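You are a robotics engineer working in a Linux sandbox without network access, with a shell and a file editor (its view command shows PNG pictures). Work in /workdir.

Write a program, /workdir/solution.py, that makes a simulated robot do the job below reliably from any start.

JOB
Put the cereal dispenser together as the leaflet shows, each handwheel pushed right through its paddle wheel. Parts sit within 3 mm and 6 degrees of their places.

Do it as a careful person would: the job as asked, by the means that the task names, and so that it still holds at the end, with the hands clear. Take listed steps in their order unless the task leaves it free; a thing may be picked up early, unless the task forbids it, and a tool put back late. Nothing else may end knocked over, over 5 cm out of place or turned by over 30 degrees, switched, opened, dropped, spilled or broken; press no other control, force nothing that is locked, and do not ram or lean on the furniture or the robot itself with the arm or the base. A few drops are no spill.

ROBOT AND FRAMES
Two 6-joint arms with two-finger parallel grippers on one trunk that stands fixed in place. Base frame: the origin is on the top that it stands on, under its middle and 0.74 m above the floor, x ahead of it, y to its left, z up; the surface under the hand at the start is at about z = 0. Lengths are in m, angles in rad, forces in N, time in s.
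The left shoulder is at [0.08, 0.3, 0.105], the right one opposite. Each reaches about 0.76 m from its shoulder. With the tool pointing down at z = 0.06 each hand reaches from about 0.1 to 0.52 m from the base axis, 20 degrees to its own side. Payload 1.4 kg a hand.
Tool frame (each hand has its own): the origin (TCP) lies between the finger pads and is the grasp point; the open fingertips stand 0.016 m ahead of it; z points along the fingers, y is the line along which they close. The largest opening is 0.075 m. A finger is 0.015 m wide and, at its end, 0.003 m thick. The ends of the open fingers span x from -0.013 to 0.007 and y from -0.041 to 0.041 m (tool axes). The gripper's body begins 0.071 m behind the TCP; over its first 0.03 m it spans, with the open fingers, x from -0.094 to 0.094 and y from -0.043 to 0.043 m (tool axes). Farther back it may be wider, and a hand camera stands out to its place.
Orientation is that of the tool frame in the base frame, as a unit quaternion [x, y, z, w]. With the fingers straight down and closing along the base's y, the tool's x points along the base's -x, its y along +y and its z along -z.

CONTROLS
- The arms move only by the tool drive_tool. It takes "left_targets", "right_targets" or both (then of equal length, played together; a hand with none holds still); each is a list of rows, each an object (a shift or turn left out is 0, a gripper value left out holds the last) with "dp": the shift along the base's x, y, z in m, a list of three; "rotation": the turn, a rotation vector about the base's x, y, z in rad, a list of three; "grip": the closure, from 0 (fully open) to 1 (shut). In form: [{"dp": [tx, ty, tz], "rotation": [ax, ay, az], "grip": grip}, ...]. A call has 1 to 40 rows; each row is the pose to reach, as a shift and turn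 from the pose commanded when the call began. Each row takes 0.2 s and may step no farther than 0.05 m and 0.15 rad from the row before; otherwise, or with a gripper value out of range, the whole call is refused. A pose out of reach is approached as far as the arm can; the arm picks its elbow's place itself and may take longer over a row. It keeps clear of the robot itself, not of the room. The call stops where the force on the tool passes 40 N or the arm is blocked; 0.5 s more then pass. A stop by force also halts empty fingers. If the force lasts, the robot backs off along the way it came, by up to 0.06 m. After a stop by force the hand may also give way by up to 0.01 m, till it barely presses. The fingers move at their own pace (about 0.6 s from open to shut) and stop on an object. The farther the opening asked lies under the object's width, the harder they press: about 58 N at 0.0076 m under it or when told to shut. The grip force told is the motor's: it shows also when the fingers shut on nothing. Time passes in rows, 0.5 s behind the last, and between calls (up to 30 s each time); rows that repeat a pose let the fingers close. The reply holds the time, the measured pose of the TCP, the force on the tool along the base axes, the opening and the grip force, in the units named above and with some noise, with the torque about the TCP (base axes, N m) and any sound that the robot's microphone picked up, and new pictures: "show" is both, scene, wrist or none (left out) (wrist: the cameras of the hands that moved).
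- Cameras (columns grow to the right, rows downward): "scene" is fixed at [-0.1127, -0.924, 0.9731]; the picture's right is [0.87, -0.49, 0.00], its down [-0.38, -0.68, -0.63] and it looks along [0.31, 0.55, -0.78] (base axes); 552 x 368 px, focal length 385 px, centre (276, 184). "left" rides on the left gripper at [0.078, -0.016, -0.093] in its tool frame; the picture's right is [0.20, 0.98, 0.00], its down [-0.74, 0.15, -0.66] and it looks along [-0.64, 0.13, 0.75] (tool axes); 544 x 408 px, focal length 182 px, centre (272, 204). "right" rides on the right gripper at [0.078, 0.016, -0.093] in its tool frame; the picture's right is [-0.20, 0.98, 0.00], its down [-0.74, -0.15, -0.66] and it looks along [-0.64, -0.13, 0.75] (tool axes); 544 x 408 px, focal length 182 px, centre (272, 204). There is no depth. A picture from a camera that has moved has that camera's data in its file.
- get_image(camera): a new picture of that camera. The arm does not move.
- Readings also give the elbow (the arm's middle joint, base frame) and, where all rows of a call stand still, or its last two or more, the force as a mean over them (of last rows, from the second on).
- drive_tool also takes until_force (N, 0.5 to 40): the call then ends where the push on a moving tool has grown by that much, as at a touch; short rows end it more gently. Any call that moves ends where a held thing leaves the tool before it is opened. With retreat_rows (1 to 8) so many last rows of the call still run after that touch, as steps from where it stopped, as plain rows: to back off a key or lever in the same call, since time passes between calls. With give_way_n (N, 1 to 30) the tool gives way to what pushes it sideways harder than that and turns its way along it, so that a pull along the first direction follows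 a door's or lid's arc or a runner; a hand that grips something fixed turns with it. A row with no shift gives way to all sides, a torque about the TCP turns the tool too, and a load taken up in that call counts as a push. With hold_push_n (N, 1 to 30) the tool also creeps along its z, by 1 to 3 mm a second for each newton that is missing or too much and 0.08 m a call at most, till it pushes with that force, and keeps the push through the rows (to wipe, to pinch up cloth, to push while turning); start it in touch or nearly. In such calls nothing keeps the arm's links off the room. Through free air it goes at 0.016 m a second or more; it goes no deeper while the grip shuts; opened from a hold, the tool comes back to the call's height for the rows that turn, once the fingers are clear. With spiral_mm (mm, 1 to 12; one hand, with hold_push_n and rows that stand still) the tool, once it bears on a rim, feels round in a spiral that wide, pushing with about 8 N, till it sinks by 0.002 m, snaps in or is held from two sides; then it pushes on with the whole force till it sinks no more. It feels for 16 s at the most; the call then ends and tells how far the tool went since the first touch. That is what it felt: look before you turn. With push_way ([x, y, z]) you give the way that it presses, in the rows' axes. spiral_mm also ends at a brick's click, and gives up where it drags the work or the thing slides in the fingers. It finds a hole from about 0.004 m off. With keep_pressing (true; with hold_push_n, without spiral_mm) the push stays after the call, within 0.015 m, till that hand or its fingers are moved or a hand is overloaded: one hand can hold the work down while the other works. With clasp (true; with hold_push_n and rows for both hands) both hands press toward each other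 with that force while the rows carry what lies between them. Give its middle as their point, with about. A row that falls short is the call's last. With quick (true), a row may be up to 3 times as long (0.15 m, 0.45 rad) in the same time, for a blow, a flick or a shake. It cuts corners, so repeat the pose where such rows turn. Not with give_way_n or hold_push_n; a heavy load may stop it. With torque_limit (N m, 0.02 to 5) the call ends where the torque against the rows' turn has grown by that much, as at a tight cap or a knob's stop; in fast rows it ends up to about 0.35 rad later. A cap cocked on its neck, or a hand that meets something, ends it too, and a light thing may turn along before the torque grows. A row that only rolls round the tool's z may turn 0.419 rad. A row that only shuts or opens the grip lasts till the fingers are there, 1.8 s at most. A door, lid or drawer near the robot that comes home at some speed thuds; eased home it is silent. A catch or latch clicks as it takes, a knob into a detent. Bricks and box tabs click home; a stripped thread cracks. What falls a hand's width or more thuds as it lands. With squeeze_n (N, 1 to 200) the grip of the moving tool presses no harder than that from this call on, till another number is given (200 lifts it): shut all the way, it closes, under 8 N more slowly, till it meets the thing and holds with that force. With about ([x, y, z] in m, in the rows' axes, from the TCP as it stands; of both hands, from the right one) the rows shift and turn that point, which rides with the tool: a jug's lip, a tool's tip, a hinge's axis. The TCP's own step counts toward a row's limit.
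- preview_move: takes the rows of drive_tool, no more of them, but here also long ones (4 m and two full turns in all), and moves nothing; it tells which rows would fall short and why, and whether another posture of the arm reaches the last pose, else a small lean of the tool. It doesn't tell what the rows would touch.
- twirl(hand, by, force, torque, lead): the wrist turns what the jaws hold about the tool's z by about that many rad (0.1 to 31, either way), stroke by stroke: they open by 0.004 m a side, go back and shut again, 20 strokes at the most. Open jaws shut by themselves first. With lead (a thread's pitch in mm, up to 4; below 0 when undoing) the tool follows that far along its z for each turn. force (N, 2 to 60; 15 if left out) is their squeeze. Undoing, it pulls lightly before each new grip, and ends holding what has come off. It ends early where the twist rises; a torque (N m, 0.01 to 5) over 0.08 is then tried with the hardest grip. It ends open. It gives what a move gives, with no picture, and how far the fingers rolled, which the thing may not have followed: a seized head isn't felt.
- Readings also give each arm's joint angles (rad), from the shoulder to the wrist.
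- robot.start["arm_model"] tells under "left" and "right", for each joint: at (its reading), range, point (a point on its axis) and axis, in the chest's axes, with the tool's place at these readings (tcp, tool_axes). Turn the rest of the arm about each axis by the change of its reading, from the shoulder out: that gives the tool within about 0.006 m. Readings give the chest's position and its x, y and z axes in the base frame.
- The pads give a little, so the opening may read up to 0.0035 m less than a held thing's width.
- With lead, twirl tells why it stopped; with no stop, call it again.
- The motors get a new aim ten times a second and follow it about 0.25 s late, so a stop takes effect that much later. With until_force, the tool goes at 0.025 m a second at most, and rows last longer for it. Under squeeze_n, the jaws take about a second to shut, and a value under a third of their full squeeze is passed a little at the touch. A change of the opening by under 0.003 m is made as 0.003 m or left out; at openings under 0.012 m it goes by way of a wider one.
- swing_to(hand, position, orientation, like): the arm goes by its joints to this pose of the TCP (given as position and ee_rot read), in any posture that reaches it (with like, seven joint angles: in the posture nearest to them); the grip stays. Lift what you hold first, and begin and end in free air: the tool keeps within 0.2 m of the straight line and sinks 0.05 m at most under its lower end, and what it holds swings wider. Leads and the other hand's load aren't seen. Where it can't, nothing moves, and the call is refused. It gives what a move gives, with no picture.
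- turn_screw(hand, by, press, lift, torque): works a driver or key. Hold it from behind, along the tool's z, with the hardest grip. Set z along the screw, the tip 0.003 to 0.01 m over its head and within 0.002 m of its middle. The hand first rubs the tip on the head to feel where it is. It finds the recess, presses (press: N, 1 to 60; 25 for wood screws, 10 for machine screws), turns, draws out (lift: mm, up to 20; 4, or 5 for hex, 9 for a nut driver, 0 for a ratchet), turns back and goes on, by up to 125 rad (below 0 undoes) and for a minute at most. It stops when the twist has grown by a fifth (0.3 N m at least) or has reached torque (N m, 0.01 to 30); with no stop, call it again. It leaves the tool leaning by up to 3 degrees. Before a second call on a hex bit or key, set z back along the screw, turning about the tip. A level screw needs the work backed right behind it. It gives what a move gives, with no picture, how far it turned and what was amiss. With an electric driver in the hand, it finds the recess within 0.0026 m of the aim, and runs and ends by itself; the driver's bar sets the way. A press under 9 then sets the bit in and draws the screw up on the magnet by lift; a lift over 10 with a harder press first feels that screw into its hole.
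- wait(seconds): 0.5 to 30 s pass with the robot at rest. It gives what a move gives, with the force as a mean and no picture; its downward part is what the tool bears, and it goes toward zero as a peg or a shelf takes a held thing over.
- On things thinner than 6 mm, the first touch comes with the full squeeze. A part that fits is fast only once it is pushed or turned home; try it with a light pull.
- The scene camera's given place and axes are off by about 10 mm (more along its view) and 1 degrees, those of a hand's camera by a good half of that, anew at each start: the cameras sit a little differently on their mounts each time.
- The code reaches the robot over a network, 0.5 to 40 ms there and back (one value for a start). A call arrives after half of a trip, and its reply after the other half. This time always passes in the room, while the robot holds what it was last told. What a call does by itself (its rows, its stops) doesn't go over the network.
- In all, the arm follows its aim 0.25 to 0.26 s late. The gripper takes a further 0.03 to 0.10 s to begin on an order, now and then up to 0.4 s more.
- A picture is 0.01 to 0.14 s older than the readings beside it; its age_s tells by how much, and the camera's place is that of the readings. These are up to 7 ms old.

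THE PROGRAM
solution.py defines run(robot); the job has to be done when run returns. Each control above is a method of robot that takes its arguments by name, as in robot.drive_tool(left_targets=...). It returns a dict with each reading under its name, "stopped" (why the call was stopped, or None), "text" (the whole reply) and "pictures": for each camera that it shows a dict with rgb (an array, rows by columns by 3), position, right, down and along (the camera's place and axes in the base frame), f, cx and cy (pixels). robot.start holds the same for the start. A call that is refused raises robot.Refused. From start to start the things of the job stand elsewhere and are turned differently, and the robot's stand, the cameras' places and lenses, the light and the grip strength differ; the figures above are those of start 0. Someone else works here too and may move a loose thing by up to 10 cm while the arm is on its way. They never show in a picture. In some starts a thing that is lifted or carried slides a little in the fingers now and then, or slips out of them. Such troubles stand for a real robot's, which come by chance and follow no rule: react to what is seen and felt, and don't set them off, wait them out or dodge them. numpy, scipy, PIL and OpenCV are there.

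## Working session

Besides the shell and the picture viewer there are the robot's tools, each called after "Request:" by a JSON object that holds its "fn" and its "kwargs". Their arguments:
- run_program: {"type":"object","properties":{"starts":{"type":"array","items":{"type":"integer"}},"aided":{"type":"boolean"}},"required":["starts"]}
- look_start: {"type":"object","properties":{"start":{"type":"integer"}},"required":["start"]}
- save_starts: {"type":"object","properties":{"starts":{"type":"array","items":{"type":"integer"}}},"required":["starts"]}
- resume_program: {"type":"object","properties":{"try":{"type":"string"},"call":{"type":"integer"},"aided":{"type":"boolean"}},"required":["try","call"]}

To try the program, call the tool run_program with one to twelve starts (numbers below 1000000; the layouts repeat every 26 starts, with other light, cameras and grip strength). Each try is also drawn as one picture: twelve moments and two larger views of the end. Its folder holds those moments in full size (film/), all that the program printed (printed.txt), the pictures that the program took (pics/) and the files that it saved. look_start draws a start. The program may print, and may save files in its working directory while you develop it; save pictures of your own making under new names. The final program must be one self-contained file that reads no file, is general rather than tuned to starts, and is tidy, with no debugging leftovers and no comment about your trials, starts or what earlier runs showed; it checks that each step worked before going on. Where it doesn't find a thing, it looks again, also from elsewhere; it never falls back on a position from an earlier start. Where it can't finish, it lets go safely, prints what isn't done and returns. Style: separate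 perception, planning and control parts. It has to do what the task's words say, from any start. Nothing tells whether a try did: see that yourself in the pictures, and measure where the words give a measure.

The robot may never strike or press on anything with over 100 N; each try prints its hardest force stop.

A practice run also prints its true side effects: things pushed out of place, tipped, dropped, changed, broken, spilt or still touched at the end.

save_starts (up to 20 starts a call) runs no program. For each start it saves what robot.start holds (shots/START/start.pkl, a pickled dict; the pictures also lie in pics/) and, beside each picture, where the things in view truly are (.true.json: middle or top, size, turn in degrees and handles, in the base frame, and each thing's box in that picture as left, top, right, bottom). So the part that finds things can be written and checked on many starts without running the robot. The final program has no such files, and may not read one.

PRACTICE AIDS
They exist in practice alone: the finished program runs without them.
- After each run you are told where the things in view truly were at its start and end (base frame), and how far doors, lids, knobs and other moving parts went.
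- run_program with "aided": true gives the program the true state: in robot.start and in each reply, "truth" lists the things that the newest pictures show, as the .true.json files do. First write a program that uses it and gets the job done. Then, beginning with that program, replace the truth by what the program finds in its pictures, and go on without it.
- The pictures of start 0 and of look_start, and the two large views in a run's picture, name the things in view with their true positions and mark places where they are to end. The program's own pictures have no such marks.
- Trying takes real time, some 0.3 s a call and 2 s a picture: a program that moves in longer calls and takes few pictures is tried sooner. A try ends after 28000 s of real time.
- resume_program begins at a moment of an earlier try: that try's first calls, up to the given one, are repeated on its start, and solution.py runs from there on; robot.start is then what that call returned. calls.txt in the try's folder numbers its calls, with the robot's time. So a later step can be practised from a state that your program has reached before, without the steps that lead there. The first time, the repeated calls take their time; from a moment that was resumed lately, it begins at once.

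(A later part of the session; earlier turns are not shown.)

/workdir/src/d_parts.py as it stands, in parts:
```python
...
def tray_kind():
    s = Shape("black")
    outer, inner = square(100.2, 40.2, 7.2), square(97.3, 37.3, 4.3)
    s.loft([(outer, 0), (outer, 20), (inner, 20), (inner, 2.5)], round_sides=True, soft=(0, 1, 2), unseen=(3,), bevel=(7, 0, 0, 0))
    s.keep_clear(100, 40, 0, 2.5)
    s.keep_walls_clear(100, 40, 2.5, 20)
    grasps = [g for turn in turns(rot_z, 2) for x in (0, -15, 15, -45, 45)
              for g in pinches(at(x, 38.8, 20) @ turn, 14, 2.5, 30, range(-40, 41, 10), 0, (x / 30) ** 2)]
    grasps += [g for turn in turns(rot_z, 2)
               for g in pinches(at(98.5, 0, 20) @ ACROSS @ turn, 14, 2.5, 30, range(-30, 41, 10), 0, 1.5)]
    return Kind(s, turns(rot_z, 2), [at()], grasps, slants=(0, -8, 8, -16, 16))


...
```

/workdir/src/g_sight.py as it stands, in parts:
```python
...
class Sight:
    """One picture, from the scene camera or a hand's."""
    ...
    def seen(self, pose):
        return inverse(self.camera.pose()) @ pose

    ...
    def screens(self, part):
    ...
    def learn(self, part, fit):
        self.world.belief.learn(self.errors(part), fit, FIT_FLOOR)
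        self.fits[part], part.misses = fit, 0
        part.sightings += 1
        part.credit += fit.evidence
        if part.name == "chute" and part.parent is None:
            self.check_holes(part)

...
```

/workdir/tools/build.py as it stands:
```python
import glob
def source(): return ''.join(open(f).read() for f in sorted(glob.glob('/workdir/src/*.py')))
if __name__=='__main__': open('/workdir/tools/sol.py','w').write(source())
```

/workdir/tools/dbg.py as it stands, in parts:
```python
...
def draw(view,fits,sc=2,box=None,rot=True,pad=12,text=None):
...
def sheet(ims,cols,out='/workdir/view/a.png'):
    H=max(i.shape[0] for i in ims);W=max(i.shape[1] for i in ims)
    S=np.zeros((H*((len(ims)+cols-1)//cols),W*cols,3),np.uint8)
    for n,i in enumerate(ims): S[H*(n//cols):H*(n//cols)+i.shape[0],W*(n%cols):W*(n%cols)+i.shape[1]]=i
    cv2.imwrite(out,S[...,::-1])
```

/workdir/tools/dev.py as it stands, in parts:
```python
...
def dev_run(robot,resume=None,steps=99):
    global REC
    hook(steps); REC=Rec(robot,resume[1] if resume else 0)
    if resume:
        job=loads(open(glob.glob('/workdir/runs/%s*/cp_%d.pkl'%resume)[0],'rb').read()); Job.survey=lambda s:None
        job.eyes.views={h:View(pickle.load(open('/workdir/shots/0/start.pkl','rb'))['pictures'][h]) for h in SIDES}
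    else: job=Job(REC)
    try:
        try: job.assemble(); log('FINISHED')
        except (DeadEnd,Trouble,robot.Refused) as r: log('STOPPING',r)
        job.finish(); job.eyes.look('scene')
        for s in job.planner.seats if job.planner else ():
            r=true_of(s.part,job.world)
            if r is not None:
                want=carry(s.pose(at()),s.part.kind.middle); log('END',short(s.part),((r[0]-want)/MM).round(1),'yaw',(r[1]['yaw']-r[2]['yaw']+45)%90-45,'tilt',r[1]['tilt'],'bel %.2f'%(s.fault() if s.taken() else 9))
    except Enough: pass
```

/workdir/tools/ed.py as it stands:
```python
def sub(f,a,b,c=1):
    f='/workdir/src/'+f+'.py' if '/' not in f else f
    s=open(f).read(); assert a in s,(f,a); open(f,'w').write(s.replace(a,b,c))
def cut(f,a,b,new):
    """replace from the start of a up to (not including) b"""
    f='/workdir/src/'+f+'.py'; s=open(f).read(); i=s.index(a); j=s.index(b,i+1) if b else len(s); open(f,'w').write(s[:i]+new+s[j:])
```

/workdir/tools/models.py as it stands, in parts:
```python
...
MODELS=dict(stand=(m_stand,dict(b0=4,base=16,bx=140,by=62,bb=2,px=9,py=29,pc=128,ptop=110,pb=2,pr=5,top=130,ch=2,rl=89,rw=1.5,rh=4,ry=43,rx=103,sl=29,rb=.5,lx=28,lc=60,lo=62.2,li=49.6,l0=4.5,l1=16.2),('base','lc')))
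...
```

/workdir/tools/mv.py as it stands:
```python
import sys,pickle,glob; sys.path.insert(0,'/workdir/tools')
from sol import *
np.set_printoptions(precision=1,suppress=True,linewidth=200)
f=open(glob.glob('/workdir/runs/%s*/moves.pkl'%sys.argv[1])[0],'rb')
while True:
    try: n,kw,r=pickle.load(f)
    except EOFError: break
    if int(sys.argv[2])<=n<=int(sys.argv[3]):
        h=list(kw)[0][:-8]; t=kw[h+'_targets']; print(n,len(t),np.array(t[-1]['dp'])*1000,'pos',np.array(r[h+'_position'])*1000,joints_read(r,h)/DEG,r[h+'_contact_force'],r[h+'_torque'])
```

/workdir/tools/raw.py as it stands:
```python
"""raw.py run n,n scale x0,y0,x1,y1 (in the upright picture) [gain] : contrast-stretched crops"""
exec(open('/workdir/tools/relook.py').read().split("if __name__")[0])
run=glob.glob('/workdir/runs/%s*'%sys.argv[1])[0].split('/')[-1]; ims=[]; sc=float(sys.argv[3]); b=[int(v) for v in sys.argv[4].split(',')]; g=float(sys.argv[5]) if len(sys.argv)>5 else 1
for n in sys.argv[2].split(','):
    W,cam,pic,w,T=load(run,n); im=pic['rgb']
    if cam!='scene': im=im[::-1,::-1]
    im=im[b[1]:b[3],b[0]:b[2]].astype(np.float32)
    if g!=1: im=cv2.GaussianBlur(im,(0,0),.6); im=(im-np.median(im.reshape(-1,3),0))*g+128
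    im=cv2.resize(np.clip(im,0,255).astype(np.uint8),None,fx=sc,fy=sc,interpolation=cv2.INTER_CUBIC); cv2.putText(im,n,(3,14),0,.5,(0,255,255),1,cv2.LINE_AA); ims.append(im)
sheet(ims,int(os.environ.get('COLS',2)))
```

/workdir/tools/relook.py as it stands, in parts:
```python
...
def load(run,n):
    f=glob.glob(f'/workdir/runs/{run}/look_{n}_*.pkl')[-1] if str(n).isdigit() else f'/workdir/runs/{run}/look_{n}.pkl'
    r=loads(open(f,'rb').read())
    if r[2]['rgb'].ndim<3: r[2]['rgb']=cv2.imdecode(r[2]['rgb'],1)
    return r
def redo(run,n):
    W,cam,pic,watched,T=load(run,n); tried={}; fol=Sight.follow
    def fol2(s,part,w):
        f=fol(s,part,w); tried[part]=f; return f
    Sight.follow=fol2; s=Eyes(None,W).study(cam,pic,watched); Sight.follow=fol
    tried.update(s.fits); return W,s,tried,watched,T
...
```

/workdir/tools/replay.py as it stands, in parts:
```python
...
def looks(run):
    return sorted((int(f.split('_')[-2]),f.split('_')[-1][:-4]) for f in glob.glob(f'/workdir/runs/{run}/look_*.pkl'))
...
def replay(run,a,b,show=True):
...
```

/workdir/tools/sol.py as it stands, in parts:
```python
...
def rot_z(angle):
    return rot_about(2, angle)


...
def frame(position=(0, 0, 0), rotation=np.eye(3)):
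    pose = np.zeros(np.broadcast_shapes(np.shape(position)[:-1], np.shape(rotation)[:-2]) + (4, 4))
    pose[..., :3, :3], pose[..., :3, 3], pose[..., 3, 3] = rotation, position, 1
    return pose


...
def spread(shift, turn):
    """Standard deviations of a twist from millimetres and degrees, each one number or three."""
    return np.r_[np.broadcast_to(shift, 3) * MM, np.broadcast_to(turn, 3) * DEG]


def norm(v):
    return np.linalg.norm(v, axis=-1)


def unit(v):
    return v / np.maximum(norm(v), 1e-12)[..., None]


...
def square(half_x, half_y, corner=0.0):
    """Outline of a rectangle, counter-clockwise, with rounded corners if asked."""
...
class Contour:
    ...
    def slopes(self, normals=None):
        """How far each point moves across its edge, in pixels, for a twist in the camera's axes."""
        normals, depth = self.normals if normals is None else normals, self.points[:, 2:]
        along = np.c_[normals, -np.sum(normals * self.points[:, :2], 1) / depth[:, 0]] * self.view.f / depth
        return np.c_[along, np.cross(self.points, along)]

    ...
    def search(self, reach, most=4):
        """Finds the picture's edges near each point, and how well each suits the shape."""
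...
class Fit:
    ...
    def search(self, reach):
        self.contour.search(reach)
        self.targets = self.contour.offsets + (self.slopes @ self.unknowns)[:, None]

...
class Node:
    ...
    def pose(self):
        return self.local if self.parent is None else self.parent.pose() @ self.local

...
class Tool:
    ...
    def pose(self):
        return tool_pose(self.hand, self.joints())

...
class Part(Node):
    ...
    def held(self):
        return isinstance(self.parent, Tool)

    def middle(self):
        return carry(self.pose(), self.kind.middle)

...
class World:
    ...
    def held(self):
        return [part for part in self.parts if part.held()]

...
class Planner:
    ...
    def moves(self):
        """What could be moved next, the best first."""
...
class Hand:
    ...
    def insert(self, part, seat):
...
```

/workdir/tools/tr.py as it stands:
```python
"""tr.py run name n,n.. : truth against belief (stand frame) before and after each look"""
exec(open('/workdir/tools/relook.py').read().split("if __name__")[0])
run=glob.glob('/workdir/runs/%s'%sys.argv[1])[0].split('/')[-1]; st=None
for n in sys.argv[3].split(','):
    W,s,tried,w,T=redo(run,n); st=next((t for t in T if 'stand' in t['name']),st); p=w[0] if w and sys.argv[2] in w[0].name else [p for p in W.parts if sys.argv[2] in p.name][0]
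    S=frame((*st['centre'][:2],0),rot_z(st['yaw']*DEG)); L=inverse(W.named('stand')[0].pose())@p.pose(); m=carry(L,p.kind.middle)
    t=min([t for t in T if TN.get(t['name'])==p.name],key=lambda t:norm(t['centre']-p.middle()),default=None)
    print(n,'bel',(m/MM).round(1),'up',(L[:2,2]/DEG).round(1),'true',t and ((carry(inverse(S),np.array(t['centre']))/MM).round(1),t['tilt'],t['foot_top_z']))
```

View /workdir/view/a.png

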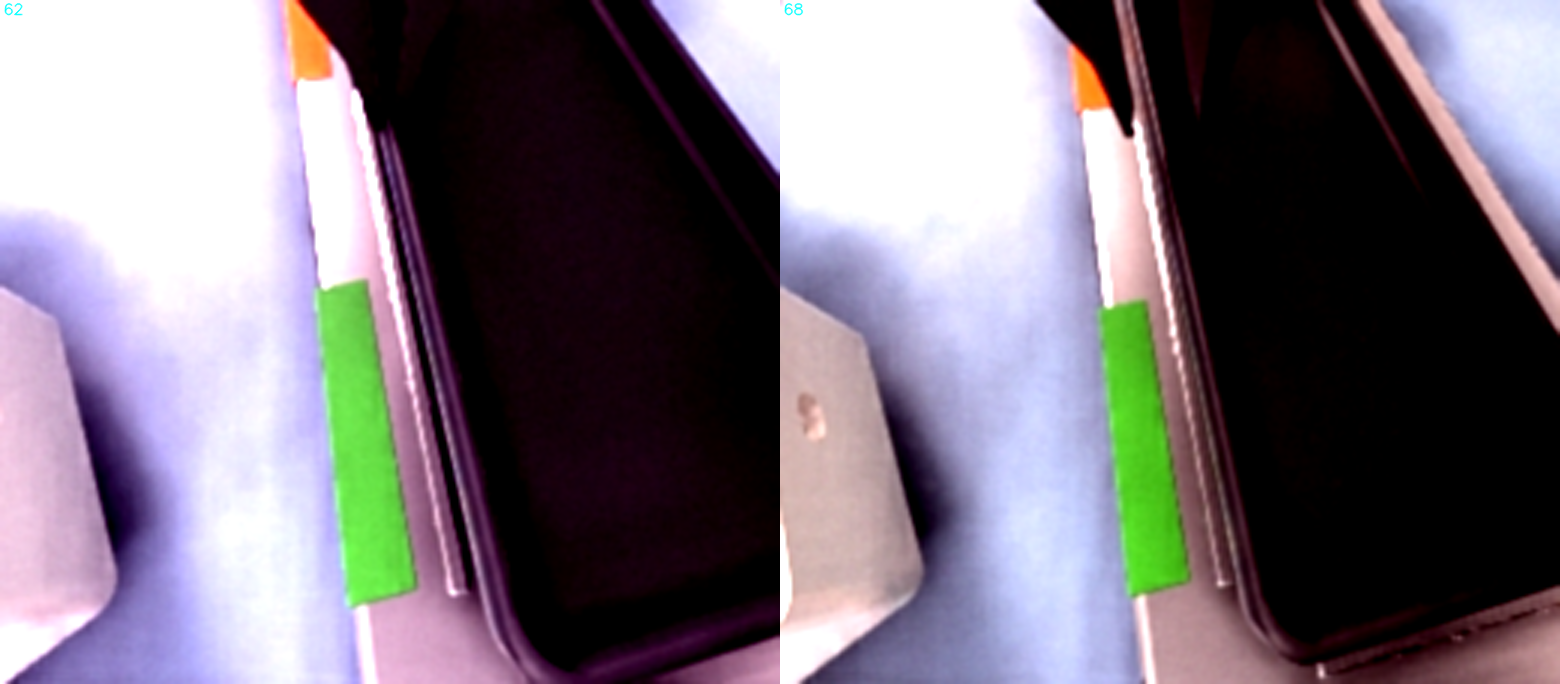

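```bash
cd /workdir; export OMP_NUM_THREADS=1 OPENBLAS_NUM_THREADS=1; cat > tools/refine2.py <<'P'
"""refine2.py model name run:a-b .. : as refine, but the part lies flat at a known height and the camera is placed by the other parts"""
exec(open('/workdir/tools/refine.py').read().split("\ndef gather")[0])
def gather(name,specs,maxd):
    out=[]; learn=Sight.learn
    def l2(s,p,f):
        if name in p.name: s.fits[p]=f
        else: learn(s,p,f)
    Sight.learn=l2
    for spec in specs:
        run,ns=spec.split(':'); a,b=map(int,ns.split('-'))
        for f in sorted(glob.glob(f'/workdir/runs/{run}/look_*t.pkl')):
            n=f.split('look_')[1][:-4]; k=int(n.split('_')[0])
            if not a<=k<=b: continue
            W,cam,pic,w,T=load(run,n)
            if not any(name in p.name and p.known and not p.held() and norm(p.middle()-W.cameras[cam].pose()[:3,3])<maxd for p in W.parts): continue
            W,s,tried,watched,T=redo(run,n)
            for p,fit in tried.items():
                if name in p.name and not p.held() and fit.size>100 and fit.support>.4 and sum(f.size for q,f in s.fits.items() if q is not p)>250:
                    L=p.local; L=frame(np.r_[L[:2,3],(Z*MM if p.parent else 0)],rot_z(np.arctan2(L[1,0],L[0,0])))
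                    if p.parent and p.parent not in s.fits: continue
                    out.append([s.view,s.seen(p.parent.pose()@L if p.parent else L),s.screens(p),run[-4:]+':%d'%k,p.kind.shape.colour])
    return out
def refine(model,views,iters=8):
    make,d,fixed=MODELS[model]; d=dict(d); keys=[k for k in d if k not in fixed]; d0=dict(d); prior=spread((2,2,.7),(.25,.25,1))
    for it in range(iters):
        H=np.eye(len(keys))/1.5**2; g=np.array([d0[k]-d[k] for k in keys])/1.5**2; fits=[]
        s=make(d,views[0][4]); ds=[make({**d,k:d[k]+.01},views[0][4]) for k in keys]
        for v in views:
            f=Fit(v[0],s,v[1],np.diag(prior**2),v[2]); fits.append(f); c=f.contour
            if len(c.points)<10: continue
            c.search(3); w0=1.3 if it<iters//2 else .8
            m=c.merits*np.exp(-.5*(c.offsets/w0)**2); j=m.argmax(1); i=np.arange(len(j)); r=c.offsets[i,j]; w=m[i,j]*c.length
            S=c.slopes(); J=[]; R=f.pose[:3,:3]; L,Rn=(s.edges[c.edge,k]@R.T for k in(2,3)); both=L+Rn
            pl=unit(np.c_[c.normals,-np.sum(c.normals*c.points[:,:2],1)/c.points[:,2]])
            rd=unit(np.where(c.outline[:,None],pl,both))-both/np.maximum(1+np.sum(L*Rn,1),.3)[:,None]
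            for s2 in ds:
                e=(s2.edges-s.edges)[c.edge]; mv=((1-c.share[:,None])*e[:,0]+c.share[:,None]*e[:,1])@R.T+(s2.bevels-s.bevels)[c.edge,None]*rd
                J.append(np.sum(S[:,:3]*mv,1)/.01)
            J=np.array(J).T; U=f.slopes; r=r+U@f.unknowns; w=w*.15; A=(U.T*w)@U+np.eye(6); B=(U.T*w)@J; X=np.linalg.solve(A,B)
            H+=(J.T*w)@J-B.T@X; g+=(J.T*w)@r-X.T@((U.T*w)@r)
        for k,x in zip(keys,np.clip(np.linalg.solve(H,g),-.8,.8)): d[k]+=x
    sd=np.sqrt(np.diag(np.linalg.inv(H)))
    print(len(views),' '.join('%s=%.2f(%.2f)'%(k,d[k],x) for k,x in zip(keys,sd)),'support %.3f'%np.mean([f.support for f in fits]),'mean z',np.mean([(f.root@f.unknowns)[2] for f in fits])/MM)
    return fits
Z=16
MODELS['tray']=(m_tray,dict(x=100,y=40,cr=7.2,t=2.9,top=20,fl=2.5,b0=7,b1=1),('top','fl'))
if __name__=='__main__':
    views=gather(sys.argv[2],sys.argv[3:],float(os.environ.get('MAXD',.28))); fits=refine(sys.argv[1],views)
    pick=np.argsort([-f.size for f in fits])[:8:2]
    for i in pick: views[i][0].rgb=255*(views[i][0].rgb/255)**.5
    sheet([draw(views[i][0],[fits[i]],700,'fit',text=views[i][3]) for i in pick],2)
P
time python3 tools/refine2.py tray tray 027_start14:0-260 027_start5:0-260 027_start0:0-50 027_start7:0-92 027_start20:0-50 027_start10:0-25 027_start2:0-110 027_start11:0-120
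```

```text
38 x=100.14(0.22) y=40.06(0.14) cr=7.11(0.30) t=2.35(0.12) b0=7.80(0.80) b1=0.97(0.56) support 0.556 mean z -0.024889682102063004
real	0m27.031s
user	0m25.712s
sys	0m1.250s
```

View /workdir/view/a.png

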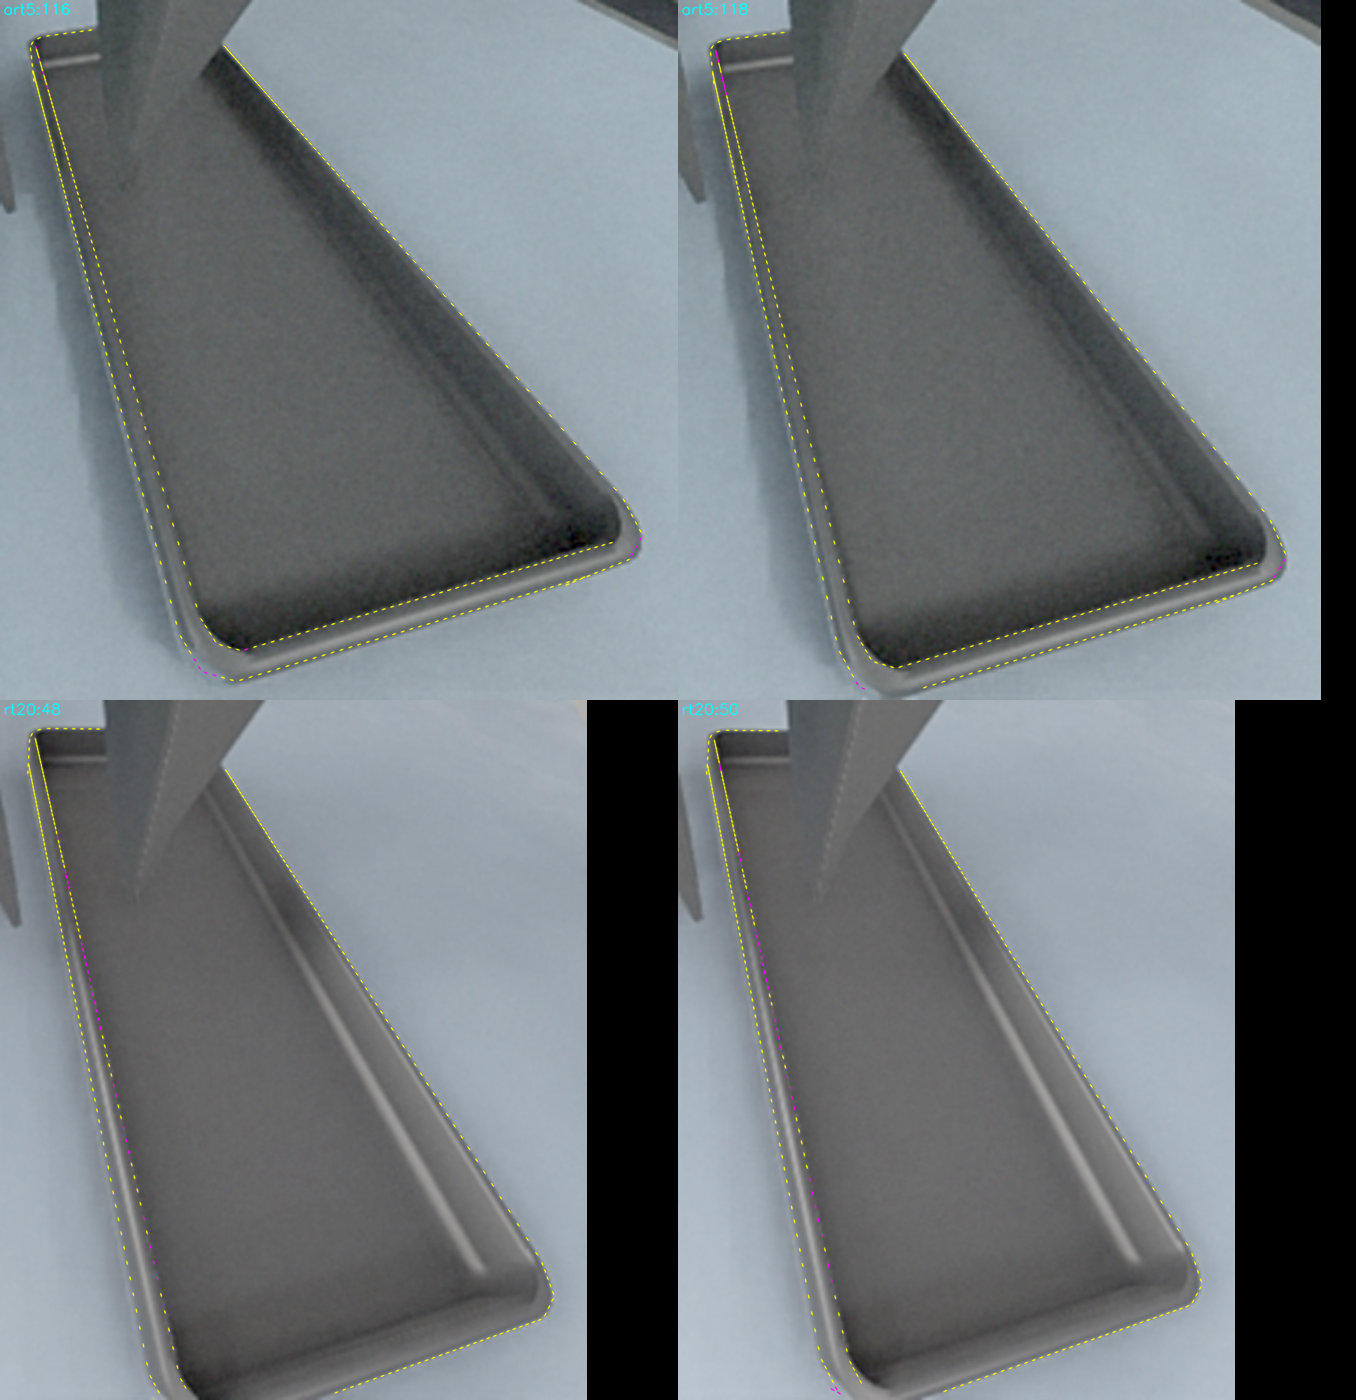

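```bash
cd /workdir; export OMP_NUM_THREADS=1 OPENBLAS_NUM_THREADS=1; python3 - <<'P'
import sys; sys.path.insert(0,'tools')
from ed import *
sub('d_parts','square(100.2, 40.2, 7.2), square(97.3, 37.3, 4.3)','square(100, 39.9, 7.1), square(97.6, 37.5, 4.7)')
sub('d_parts','bevel=(7, 0, 0, 0))','bevel=(7.5, 1.1, 1.1, 0))')
P
python3 tools/build.py; W=200 N=45 X='CHECK' tools/lg 027_start11 114 142 | grep -v Trying; python3 tools/tr.py 027_start11 tray 121,127,130,132; COLS=3 python3 tools/relook.py 027_start11 121,127,132
```

```text
/workdir/runs/027_start11
114 202 look right st 0.44/461
116 205 grip 30 -> 30.0
117 209 glide err [ 3.5 0.6 -0.4] [ 0.1 -0.6 -0.1] F [0.0, 0.5, -1.3]
118 209 look right st 0.54/481
118 209 DONE stand T [ 0. 0. 65.] yaw 0 tilt 0 z [0.0, 0.13] bel [-0. -0. 2.] st [0.3, -0.184]
118 209 MOVE tray right 1.3 seat [-66. 18. 106. 51. 81. -66.] [ 32. -4. 126. 51. 80. -60.] plan 5s
120 218 look right tr 0.52/227
122 222 look right tr 0.40/284
123 226 glide err [1.3 1.3 1.6] [ 0. -0.3 0.2] F [-0.1, 0.0, -0.7]
124 229 glide err [ 1.4 -0.1 1.2] [ 0.2 -0.2 0.1] F [1.0, -2.3, 0.0]
125 230 grip 0 -> 2.3
126 232 glide err [-0.1 1.3 -5.5] [0.6 0.2 0.1] F [-0.1, -0.3, -2.7]
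127 232 look right tr 0.51/225
129 238 look scene 
130 238 look right st 0.58/466 tr 0.55/219
132 241 look right st 0.56/267 !tr 0.09/226
133 241 look right st 0.55/269 !tr 0.10/224
135 248 glide err [23. 4.4 11.1] [ 1.1 -6.2 1.9] F [7.0, -0.7, 5.8]
135 248 misfit@7 29.7 18.4 [-5.2 25.8 15.6 6.2 0.8 2. ]
136 253 glide err [22.2 4.5 10.5] [ 1.4 -6. 0.3] F [6.4, -2.1, 12.0]
136 253 misfit@7 26.0 18.0 [-4.3 24.9 14.9 6.1 1.1 0.3]
137 257 glide err [20.2 3.8 8.5] [ 1. -5.1 0.1] F [10.5, -1.2, 17.6]
137 257 misfit@7 23.1 14.6 [-3.3 22.5 12.2 5.1 0.7 0.1]
138 257 look right st 0.57/231 !tr 0.08/229
138 257 misfit@7 27.7 17.0 [-6. 26.3 14.1 5.5 1.1 0.4]
139 262 glide err [22.5 5.7 7.1] [ 1.6 -5.7 0.3] F [10.3, -3.2, 22.0]
139 262 misfit@7 26.5 14.4 [-5.7 25.1 11.2 5.7 1.4 0.3]
140 266 glide err [22. 5.7 6.8] [ 1.8 -5.7 0.5] F [11.3, -2.5, 26.6]
140 266 misfit@7 26.3 14.3 [-5.9 24.7 10.9 5.8 1.6 0.5]
141 271 glide err [21.1 5.9 6.2] [ 1.7 -5.8 0.4] F [9.2, -5.4, 32.0]
141 271 misfit@7 25.5 13.7 [-6.1 23.8 10.5 5.9 1.4 0.5]
142 271 look right st 0.55/228 !tr 0.08/225
142 271 misfit@7 28.2 17.5 [-8. 26. 13.5 6.5 2. 0.4]
Not done, or not in its place: chute, hopper, hopper, orange lid, green lid.Traceback (most recent call last):
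  File "/workdir/tools/tr.py", line 5, in <module>
    W,s,tried,w,T=redo(run,n); st=next((t for t in T if 'stand' in t['name']),st); p=w[0] if w and sys.argv[2] in w[0].name else [p for p in W.parts if sys.argv[2] in p.name][0]
                  ~~~~^^^^^^^
  File "<string>", line 9, in redo
  File "<string>", line 4, in load
IndexError: list index out of range
Traceback (most recent call last):
  File "/workdir/tools/relook.py", line 19, in <module>
    W,s,tried,watched,T=redo(run,n)
                        ~~~~^^^^^^^
  File "/workdir/tools/relook.py", line 9, in redo
    W,cam,pic,watched,T=load(run,n); tried={}; fol=Sight.follow
                        ~~~~^^^^^^^
  File "/workdir/tools/relook.py", line 4, in load
    f=glob.glob(f'/workdir/runs/{run}/look_{n}_*.pkl')[-1] if str(n).isdigit() else f'/workdir/runs/{run}/look_{n}.pkl'
      ~~~~~~~~~~~~~~~~~~~~~~~~~~~~~~~~~~~~~~~~~~~~~~~~^^^^
IndexError: list index out of range
```

View /workdir/view/a.png

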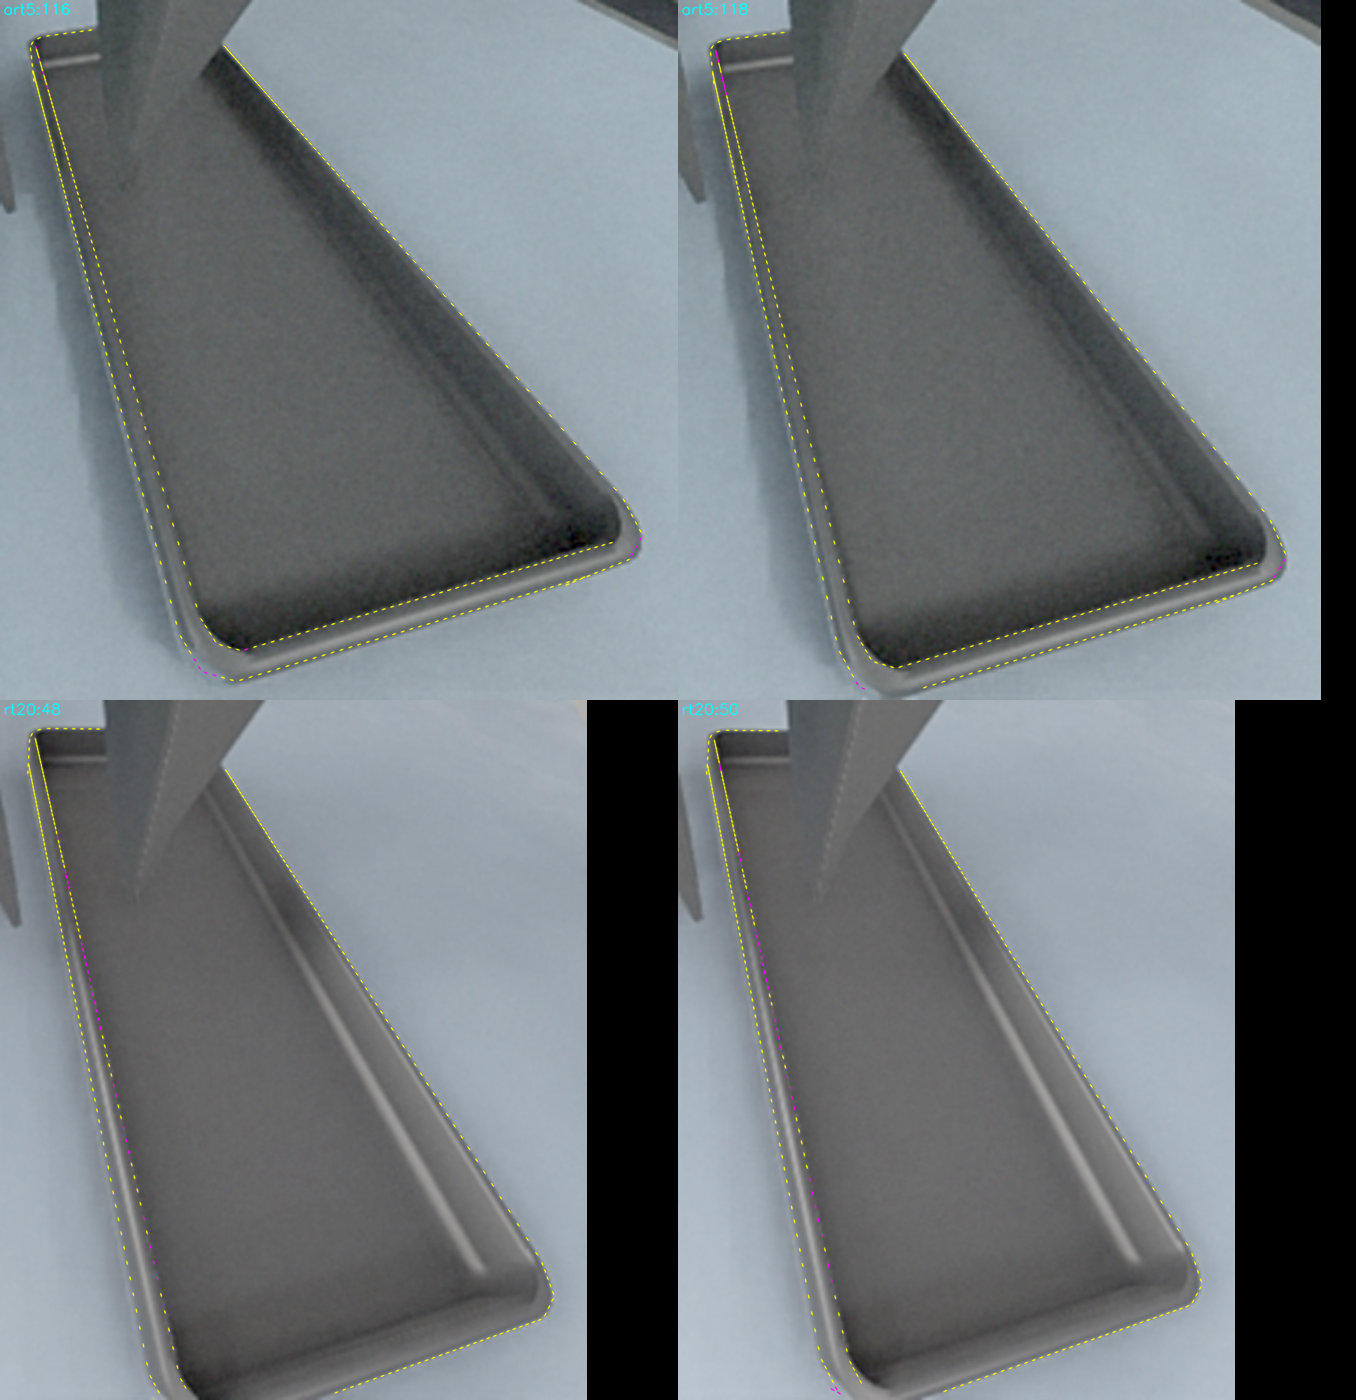

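```bash
cd /workdir; export OMP_NUM_THREADS=1 OPENBLAS_NUM_THREADS=1; python3 tools/tr.py 027_start11 tray 122,127,130,132,138; COLS=3 python3 tools/relook.py 027_start11 127,130,132; python3 - <<'P'
import pickle
f=open('/workdir/runs/027_start11/moves.pkl','rb')
while 1:
    n,kw,r=pickle.load(f)
    if 125<=n<=135: print(n,len(kw['right_targets']),r['right_finger_gap'],r['right_grip_force'],r['right_contact_force'],r['stopped'],[l for l in r['text'].split('\n') if 'sound' in l.lower()])
    if n>135: break
P
```

```text
122 bel [ 469.5 -142.9   11.2] up [-0.8  0.2] true (array([ 468., -194.,   10.]), 0, [0.0, 0.02])
127 bel [ 469.6 -145.    29.6] up [-1.1  0.8] true (array([ 468., -194.,   29.]), 0, [0.018, 0.04])
130 bel [  8.1  53.  162.7] up [ -1.6 -17.3] true (array([ 59.,  50., 166.]), 14, [0.146, 0.186])
132 bel [-4.9 36.7 61.7] up [ 0.3 -8.7] true (array([40., 37., 87.]), 28, [0.029, 0.145])
138 bel [-5.8 25.3 47.1] up [ 1.1 -5.5] true (array([33., 30., 78.]), 31, [0.016, 0.141])
127 ch 0.57/22 grha 0.67/71 grli 0.56/130 pawh 0.52/227 ho 0.42/223 st 0.42/45 tr 0.41/279
130 br 0.65/47 ch 0.57/140 orha 0.47/38 pawh 0.41/23 tr 0.56/219 st 0.58/466
132 ch 0.46/131 !orha 0.41/4 !tr 0.09/228 st 0.56/267
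125 1 0.0023 53.1 [1.8, -3.2, 0.4] None []
126 10 0.0023 52.8 [-0.1, -0.3, -2.7] None []
128 22 0.0023 52.8 [0.6, -0.8, 1.0] None []
131 11 0.003 53.5 [6.8, -1.5, 4.6] None []
134 13 0.0033 52.9 [7.5, -2.0, 1.1] None []
135 18 0.0046 53.1 [7.0, -0.7, 5.8] None []
```

View /workdir/view/a.png

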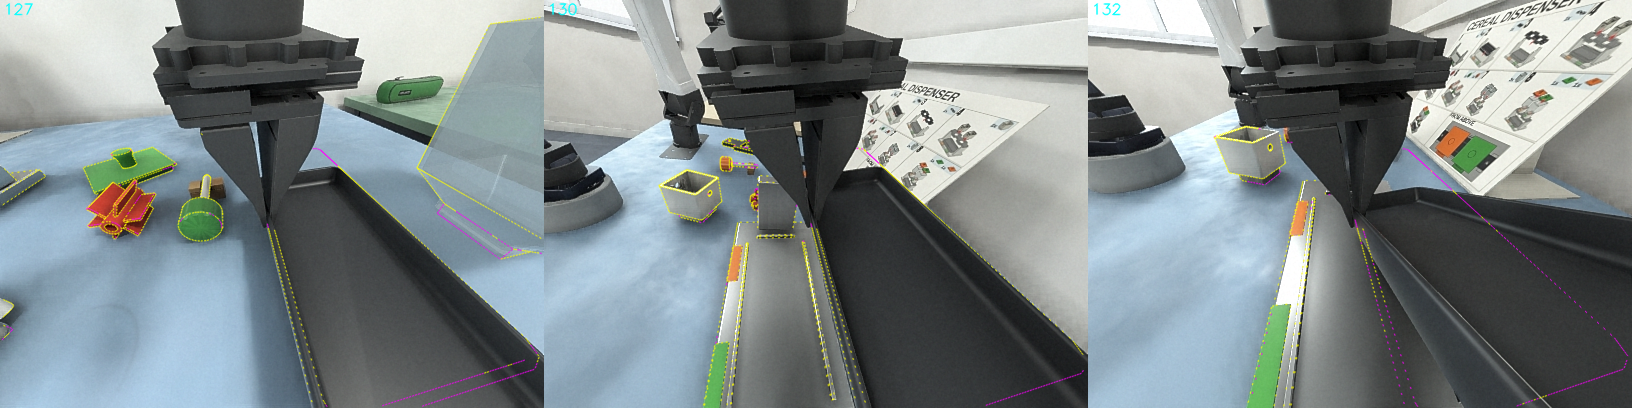

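```bash
cd /workdir; export OMP_NUM_THREADS=1 OPENBLAS_NUM_THREADS=1; cat > tools/hist.py <<'P'
"""hist.py run name a b : belief (before each look) against truth for one kind, base frame"""
exec(open('/workdir/tools/replay.py').read().split("\nif __name__")[0])
run,name,a,b=sys.argv[1],sys.argv[2],int(sys.argv[3]),int(sys.argv[4]); last=None
for n,cam in looks(run):
    if a<=n<=b:
        W,cam,pic,w,T=load(run,'%d_%s'%(n,cam)); line=[]
        for p in W.parts:
            if name in p.name and p.known:
                t=min([t for t in T or [] if TN.get(t['name'])==p.name],key=lambda t:norm(t['centre']-p.middle()),default=None)
                if t: line.append((np.array(t['centre'])/MM,(p.middle()-t['centre'])/MM,t['yaw'],t['tilt']))
        key=np.concatenate([np.r_[l[0],l[1]] for l in line]) if line else None
        if key is not None and (last is None or len(last)!=len(key) or np.abs(key-last).max()>5):
            print(n,cam,' | '.join('true %s yaw %d tilt %d err %s'%(l[0].round(),l[2],l[3],l[1].round()) for l in line)); last=key
P
python3 tools/hist.py 027_start11 tray 0 125; echo; python3 tools/hist.py 027_start2 tray 0 150; echo; python3 tools/hist.py 027_start0 tray 0 100; tools/sm 027_start2; tools/sm 027_start0
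```

```text
0 left true [ 162. -656.   10.] yaw -2 tilt 0 err [12.  4. -0.]
0 right true [ 162. -656.   10.] yaw -2 tilt 0 err [ 1.  2. -0.]
4 left true [ 162. -656.   10.] yaw -2 tilt 0 err [15.  2. -0.]
9 right true [ 162. -656.   10.] yaw -2 tilt 0 err [ 9.  2. -0.]
11 right true [ 162. -656.   10.] yaw -2 tilt 0 err [23.  3. -0.]
122 right true [ 106. -652.   10.] yaw -1 tilt 0 err [83. -1. -1.]

0 left true [ 249. -678.   10.] yaw 18 tilt 0 err [ 8. -4. -0.]
4 left true [ 249. -678.   10.] yaw 18 tilt 0 err [-13.  -2.  -0.]
6 left true [ 249. -678.   10.] yaw 18 tilt 0 err [-7. -2. -0.]
11 right true [ 249. -678.   10.] yaw 18 tilt 0 err [-22.  -2.  -0.]
19 left true [ 249. -678.   10.] yaw 18 tilt 0 err [-17.  -4.   0.]
104 right true [ 192. -676.   10.] yaw 19 tilt 0 err [ 44. -11.  -0.]
105 scene true [ 192. -676.   10.] yaw 19 tilt 0 err [10. -2. -0.]
107 right true [ 192. -676.   10.] yaw 19 tilt 0 err [-13.  -3.  -0.]
109 right true [ 192. -676.   10.] yaw 19 tilt 0 err [-10. -10.  -2.]
114 right true [ 191. -676.   28.] yaw 18 tilt 1 err [-10.  -9.  -2.]
116 scene true [ 298. -134.  159.] yaw 94 tilt 8 err [ 11. -15.  -4.]
119 right true [ 260. -175.   74.] yaw 96 tilt 1 err [  8.   8. -30.]
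123 right true [ 263. -169.   61.] yaw 96 tilt 2 err [  7.   7. -29.]
129 right true [ 263. -168.   55.] yaw 97 tilt 3 err [  7.   7. -30.]
133 right true [ 263. -168.   31.] yaw 97 tilt 4 err [ 7.  6. -5.]
135 right true [ 263. -168.   31.] yaw 97 tilt 4 err [ 6.  1. -5.]

0 left true [ 340. -752.   10.] yaw 3 tilt 0 err [12. -4. -0.]
0 right true [ 340. -752.   10.] yaw 3 tilt 0 err [12.  3. -0.]
4 left true [ 340. -752.   10.] yaw 3 tilt 0 err [ 4. -1. -0.]
53 right true [ 339. -753.   32.] yaw 2 tilt 7 err [ 4. -2.  0.]
55 scene true [ 335. -342.  150.] yaw -96 tilt 11 err [ 2. -3. -4.]
58 right true [ 290. -335.   50.] yaw -92 tilt 1 err [ 3. -4. -2.]
62 right true [ 292. -333.   35.] yaw -92 tilt 1 err [ 4. -4. -3.]
69 right true [ 292. -330.   29.] yaw -92 tilt 1 err [ 4. -6. -2.]
78 right true [ 292. -330.   29.] yaw -92 tilt 1 err [ 4. -1. -3.]
83 right true [ 292. -331.   46.] yaw -92 tilt 2 err [ 3.  1. -3.]
86 scene true [ 325. -322.  146.] yaw 92 tilt 14 err [ 3. -1. -4.]
89 right true [ 293. -337.   48.] yaw 88 tilt 0 err [ 3.  1. -3.]
92 right true [ 292. -336.   35.] yaw 88 tilt 1 err [ 2.  0. -3.]
94 right true [ 292. -335.   28.] yaw 88 tilt 1 err [ 2. -1. -4.]
== 027_start2 494   883 
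 br>L ho>R st>R trR 
  !104 the tray has moved
  !138 the tray does not sit right
  trR brL 
  !201 the left arm stopped: out of reach
  br>L brL 
  !267 the left arm stopped: stopped in row 23 (left hand): the force on the tool passed its limit at 40 N 
  !276 the left arm stopped: stopped in row 7 (left hand): the force on the tool passed its limit at 40 N (
  br>L brR chL 
  !320 the chute is not where it was x58
  !492 too many attempts have failed
  END tr1.0 br1.0 ch200.3/9.00 ch267.9/9.00 pawh222.5/9.00 pawh324.5/9.00 orha301.8/9.00 grha369.8/9.00 ho297.6/9.00 ho257.4/9.00 orli362.7/9.00 grli435.3/9.00
Not done, or not in its place: chute, chute, paddle wheel, paddle wheel, orange handwheel, green handwheel, hopper, hopper, orange lid, green lid.
== 027_start20 564  1060 
 st>R trR br>L brR chR chR 
  !146 the right arm stopped: out of reach x10
  ch>R chR 
  !198 the right arm stopped: out of reach x2
  chR pw>R pwR pwR ohL 
  !314 the left arm stopped: out of reach x3
  oh>L ohL ghR 
  !405 the green handwheel does not sit right
  ghR hoR hoR olR 
  !549 the orange lid does not come in line with its place
  !562 the hands find no way to put the orange lid in
  END tr3.2/1.17 br1.4 ch2.0 ch1.4 pawh1.4 pawh0.0 orha1.2 grha0.2 ho2.0/6.53 ho1.4 orli357.1/9.00 grli386.3/9.00
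Not done, or not in its place: tray, hopper, orange lid, green lid.
== 027_start0 770  1547 
 st>R trR 
  !73 the tray does not sit right
  trR brR 
  !159 the bridge does not go in
  brR chR chR 
  !214 the chute has moved
  chR pwR pwR ohL ghR hoR ho>R hoR olR glR 
  !528 the green lid does not sit right
  !556 the green lid does not come in line with its place
  !607 the orange lid does not sit right
  !645 the orange lid does not go in
  !677 the green lid does not sit right
  !700 the green lid does not come in line with its place
  !731 the orange lid does not sit right x2
  !768 the hands find no way to put the orange lid in
  END tr0.0/3.11 br0.0/0.81 ch0.9/0.86 ch0.1 pawh1.4 pawh1.1 orha1.1/0.85 grha0.9 ho0.9/11.96 ho0.1/0.74 orli13.6/9.00 grli1.0
Not done, or not in its place: tray, hopper, orange lid.
```

```bash
cd /workdir; export OMP_NUM_THREADS=1 OPENBLAS_NUM_THREADS=1; W=200 N=22 X='CHECK' tools/lg 027_start2 102 123 | grep -v Trying; COLS=3 python3 tools/relook.py 027_start2 104,107,109,114,117,119
```

```text
/workdir/runs/027_start20
102 200 look right st 0.56/91 br 0.55/495
104 205 glide err [-1.6 0.2 0.5] [-0.1 0.5 -0.1] F [-0.3, -0.1, -1.2]
104 205 misfit@23 2.1 0.7 [-0.2 -1.7 0.5 -0.5 -0.1 -0.1]
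105 208 glide err [-0.8 -0.2 0.3] [-0.2 0.1 -0.2] F [-0.2, 0.8, -2.2]
105 208 misfit@23 1.4 0.6 [ 0.2 -0.9 0.3 -0.1 -0.2 -0.2]
106 210 glide err [-0.4 -0.2 -0.1] [-0.2 0.1 -0.1] F [-1.2, 0.3, -2.0]
106 210 misfit@23 0.7 0.1 [ 0.3 -0.4 -0.1 -0.1 -0.2 -0.1]
107 210 look right st 0.56/89 br 0.54/495
107 210 misfit@23 1.5 0.1 [ 0.6 -0.8 -0.1 -0.3 -0.2 -0.2]
108 213 glide err [ 0.1 -0.6 0.1] [-0.1 0. -0.1] F [-1.4, 1.1, -0.7]
108 213 misfit@23 0.7 0.2 [ 0.7 0.1 0.1 -0. -0.1 -0.1]
109 213 look right st 0.57/89 br 0.54/494
109 213 misfit@23 0.8 0.3 [ 0.7 0. 0.2 -0.1 -0.1 -0.1]
110 216 glide err [ 0.4 -0.3 0. ] [-0.1 -0. -0.1] F [1.3, -1.2, -0.4]
110 216 misfit@13 0.7 0.1 [ 0.3 0.4 0. 0. -0.1 -0.1]
111 216 look right st 0.57/59 br 0.54/496
111 216 misfit@13 0.7 0.0 [ 0.3 0.4 -0. -0. -0. -0.1]
112 220 glide err [-0. 0. 2.7] [ 0.1 -0.3 -0.2] F [0.5, 0.4, -0.3]
112 220 misfit@0 0.5 0.4 [-0. 0. 0.2 0.3 0. -0.2]
113 220 look right st 0.50/72 br 0.54/491
113 220 misfit@0 0.8 0.8 [-0.3 0.4 0.6 0.3 0.1 -0.1]
115 222 grip 49 -> 49.3
Not done, or not in its place: tray, hopper, orange lid, green lid.Traceback (most recent call last):
  File "/workdir/tools/relook.py", line 19, in <module>
    W,s,tried,watched,T=redo(run,n)
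                        ~~~~^^^^^^^
  File "/workdir/tools/relook.py", line 9, in redo
    W,cam,pic,watched,T=load(run,n); tried={}; fol=Sight.follow
                        ~~~~^^^^^^^
  File "/workdir/tools/relook.py", line 4, in load
    f=glob.glob(f'/workdir/runs/{run}/look_{n}_*.pkl')[-1] if str(n).isdigit() else f'/workdir/runs/{run}/look_{n}.pkl'
      ~~~~~~~~~~~~~~~~~~~~~~~~~~~~~~~~~~~~~~~~~~~~~~~~^^^^
IndexError: list index out of range
```

View /workdir/view/a.png

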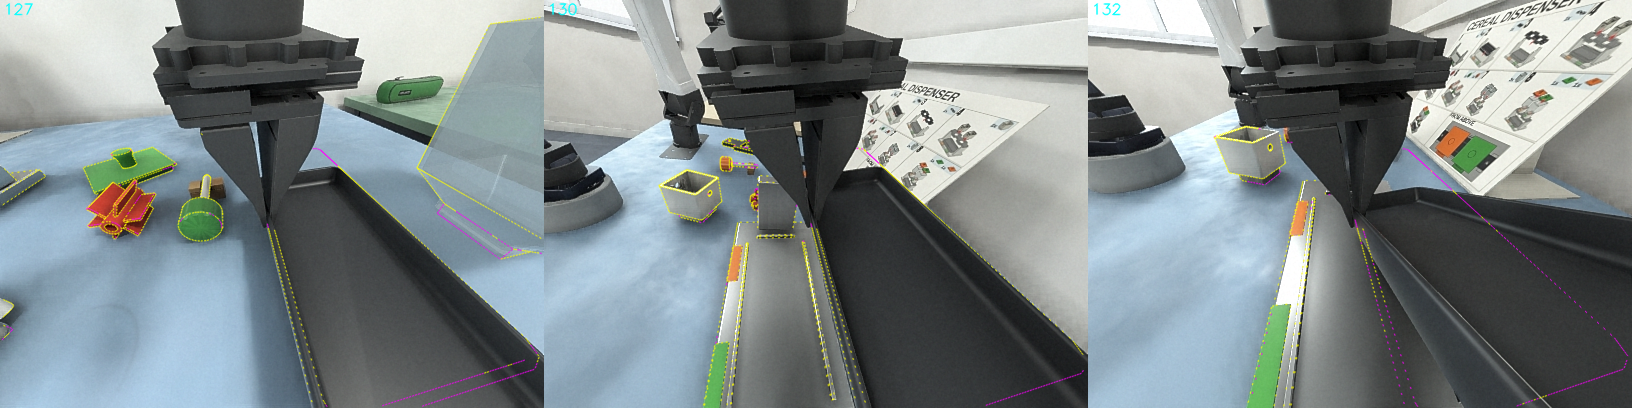

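```bash
cd /workdir; export OMP_NUM_THREADS=1 OPENBLAS_NUM_THREADS=1; sed -i "s#glob.glob('/workdir/runs/%s\*'%sys.argv\[1\])\[0\]#min(glob.glob('/workdir/runs/%s*'%sys.argv[1]),key=len)#" tools/relook.py tools/raw.py tools/zoom.py tools/mv.py; sed -i "s#glob.glob('/workdir/runs/%s\*/cp_%d.pkl'%resume)\[0\]#min(glob.glob('/workdir/runs/%s*/cp_%d.pkl'%resume),key=len)#" tools/dev.py; sed -i 's#^d=$(ls -d /workdir/runs/${1:-}\* | tail -1);#d=$(ls -d /workdir/runs/${1:-}* | head -1);#; s#; tail -5 $d/printed.txt##' tools/lg; cat tools/cp.py; rm view/a.png; W=200 N=22 X='CHECK' tools/lg 027_start2 102 123 ; COLS=3 python3 tools/relook.py 027_start2 104,107,109,114,117,119
```

```text
exec(open('/workdir/tools/dev.py').read())
def cp(run,n):
    job=loads(open(glob.glob(f'/workdir/runs/{run}*/cp_{n}.pkl')[0],'rb').read()); return job,job.world,job.planner
/workdir/runs/027_start2
102 211 look right tr 0.45/199 +pawh 0.51/278
104 215 look right tr 0.84/178
104 215 TROUBLE the tray has moved T [ 503.4 -127.3 10. ] yaw 103 tilt 0 z [0.0, 0.02] bel [ 1. -1. -1.] st [0.266, -0.162]
105 215 look scene 
105 215 MOVE tray right 1.4 seat [-71. 22. 100. 57. 80. -88.] [ 41. -10. 132. 51. 81. -54.] plan 1s
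107 221 look right tr 0.39/344
108 225 glide err [ 0.5 0.9 -1. ] [0.2 0. 0. ] F [-0.3, 1.3, -0.7]
109 225 look right tr 0.40/335
110 230 glide err [-0.7 -1. 2.2] [-0.2 0.1 0. ] F [0.7, -0.5, -0.5]
111 234 glide err [ 0.2 -0.1 2.5] [-0.4 0.3 -0.1] F [-0.3, 1.3, 0.6]
112 234 grip 0 -> 2.5
113 238 glide err [-0.6 1.3 -5.9] [1.2 0.2 0. ] F [0.9, -1.7, -1.9]
114 238 look right tr 0.35/285
116 244 look scene 
117 244 look right st 0.53/354 tr 0.46/198
119 248 look right st 0.50/302 tr 0.50/178
121 254 glide err [ 0.8 -1.4 0.4] [-0. -0.1 0. ] F [0.2, 0.3, -0.6]
121 254 misfit@7 1.6 0.5 [ 1.4 0.7 0.5 0.1 -0. 0. ]
122 256 glide err [ 0.2 -0.1 -0.3] [-0. 0. 0.1] F [-0.4, 0.1, -0.9]
122 256 misfit@7 0.3 -0.3 [ 0.1 0.1 -0.4 -0. 0. 0.1]
123 256 look right st 0.52/318 tr 0.47/200
123 256 misfit@7 1.3 -0.9 [ 0.2 0.9 -1.5 0.7 -0.3 -0.2]
104 grli 0.59/84 grha 0.54/96 pawh 0.55/155 st 0.45/74 ho 0.57/228 tr 0.65/180
107 grli 0.39/60 grha 0.61/50 pawh 0.53/282 !st 0.19/128 ho 0.50/169 tr 0.41/330
109 grli 0.36/58 grha 0.65/56 pawh 0.55/292 !st 0.16/129 ho 0.57/159 tr 0.40/335
114 !grli 0.26/64 grha 0.69/68 pawh 0.56/296 !st 0.33/132 ho 0.50/141 tr 0.35/286
117 ch 0.44/152 !orha 0.20/8 ho 0.52/155 !tr 0.27/281 st 0.54/314
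119 ch 0.44/132 orli 0.55/73 ho 0.36/22 tr 0.43/196 st 0.49/306
```

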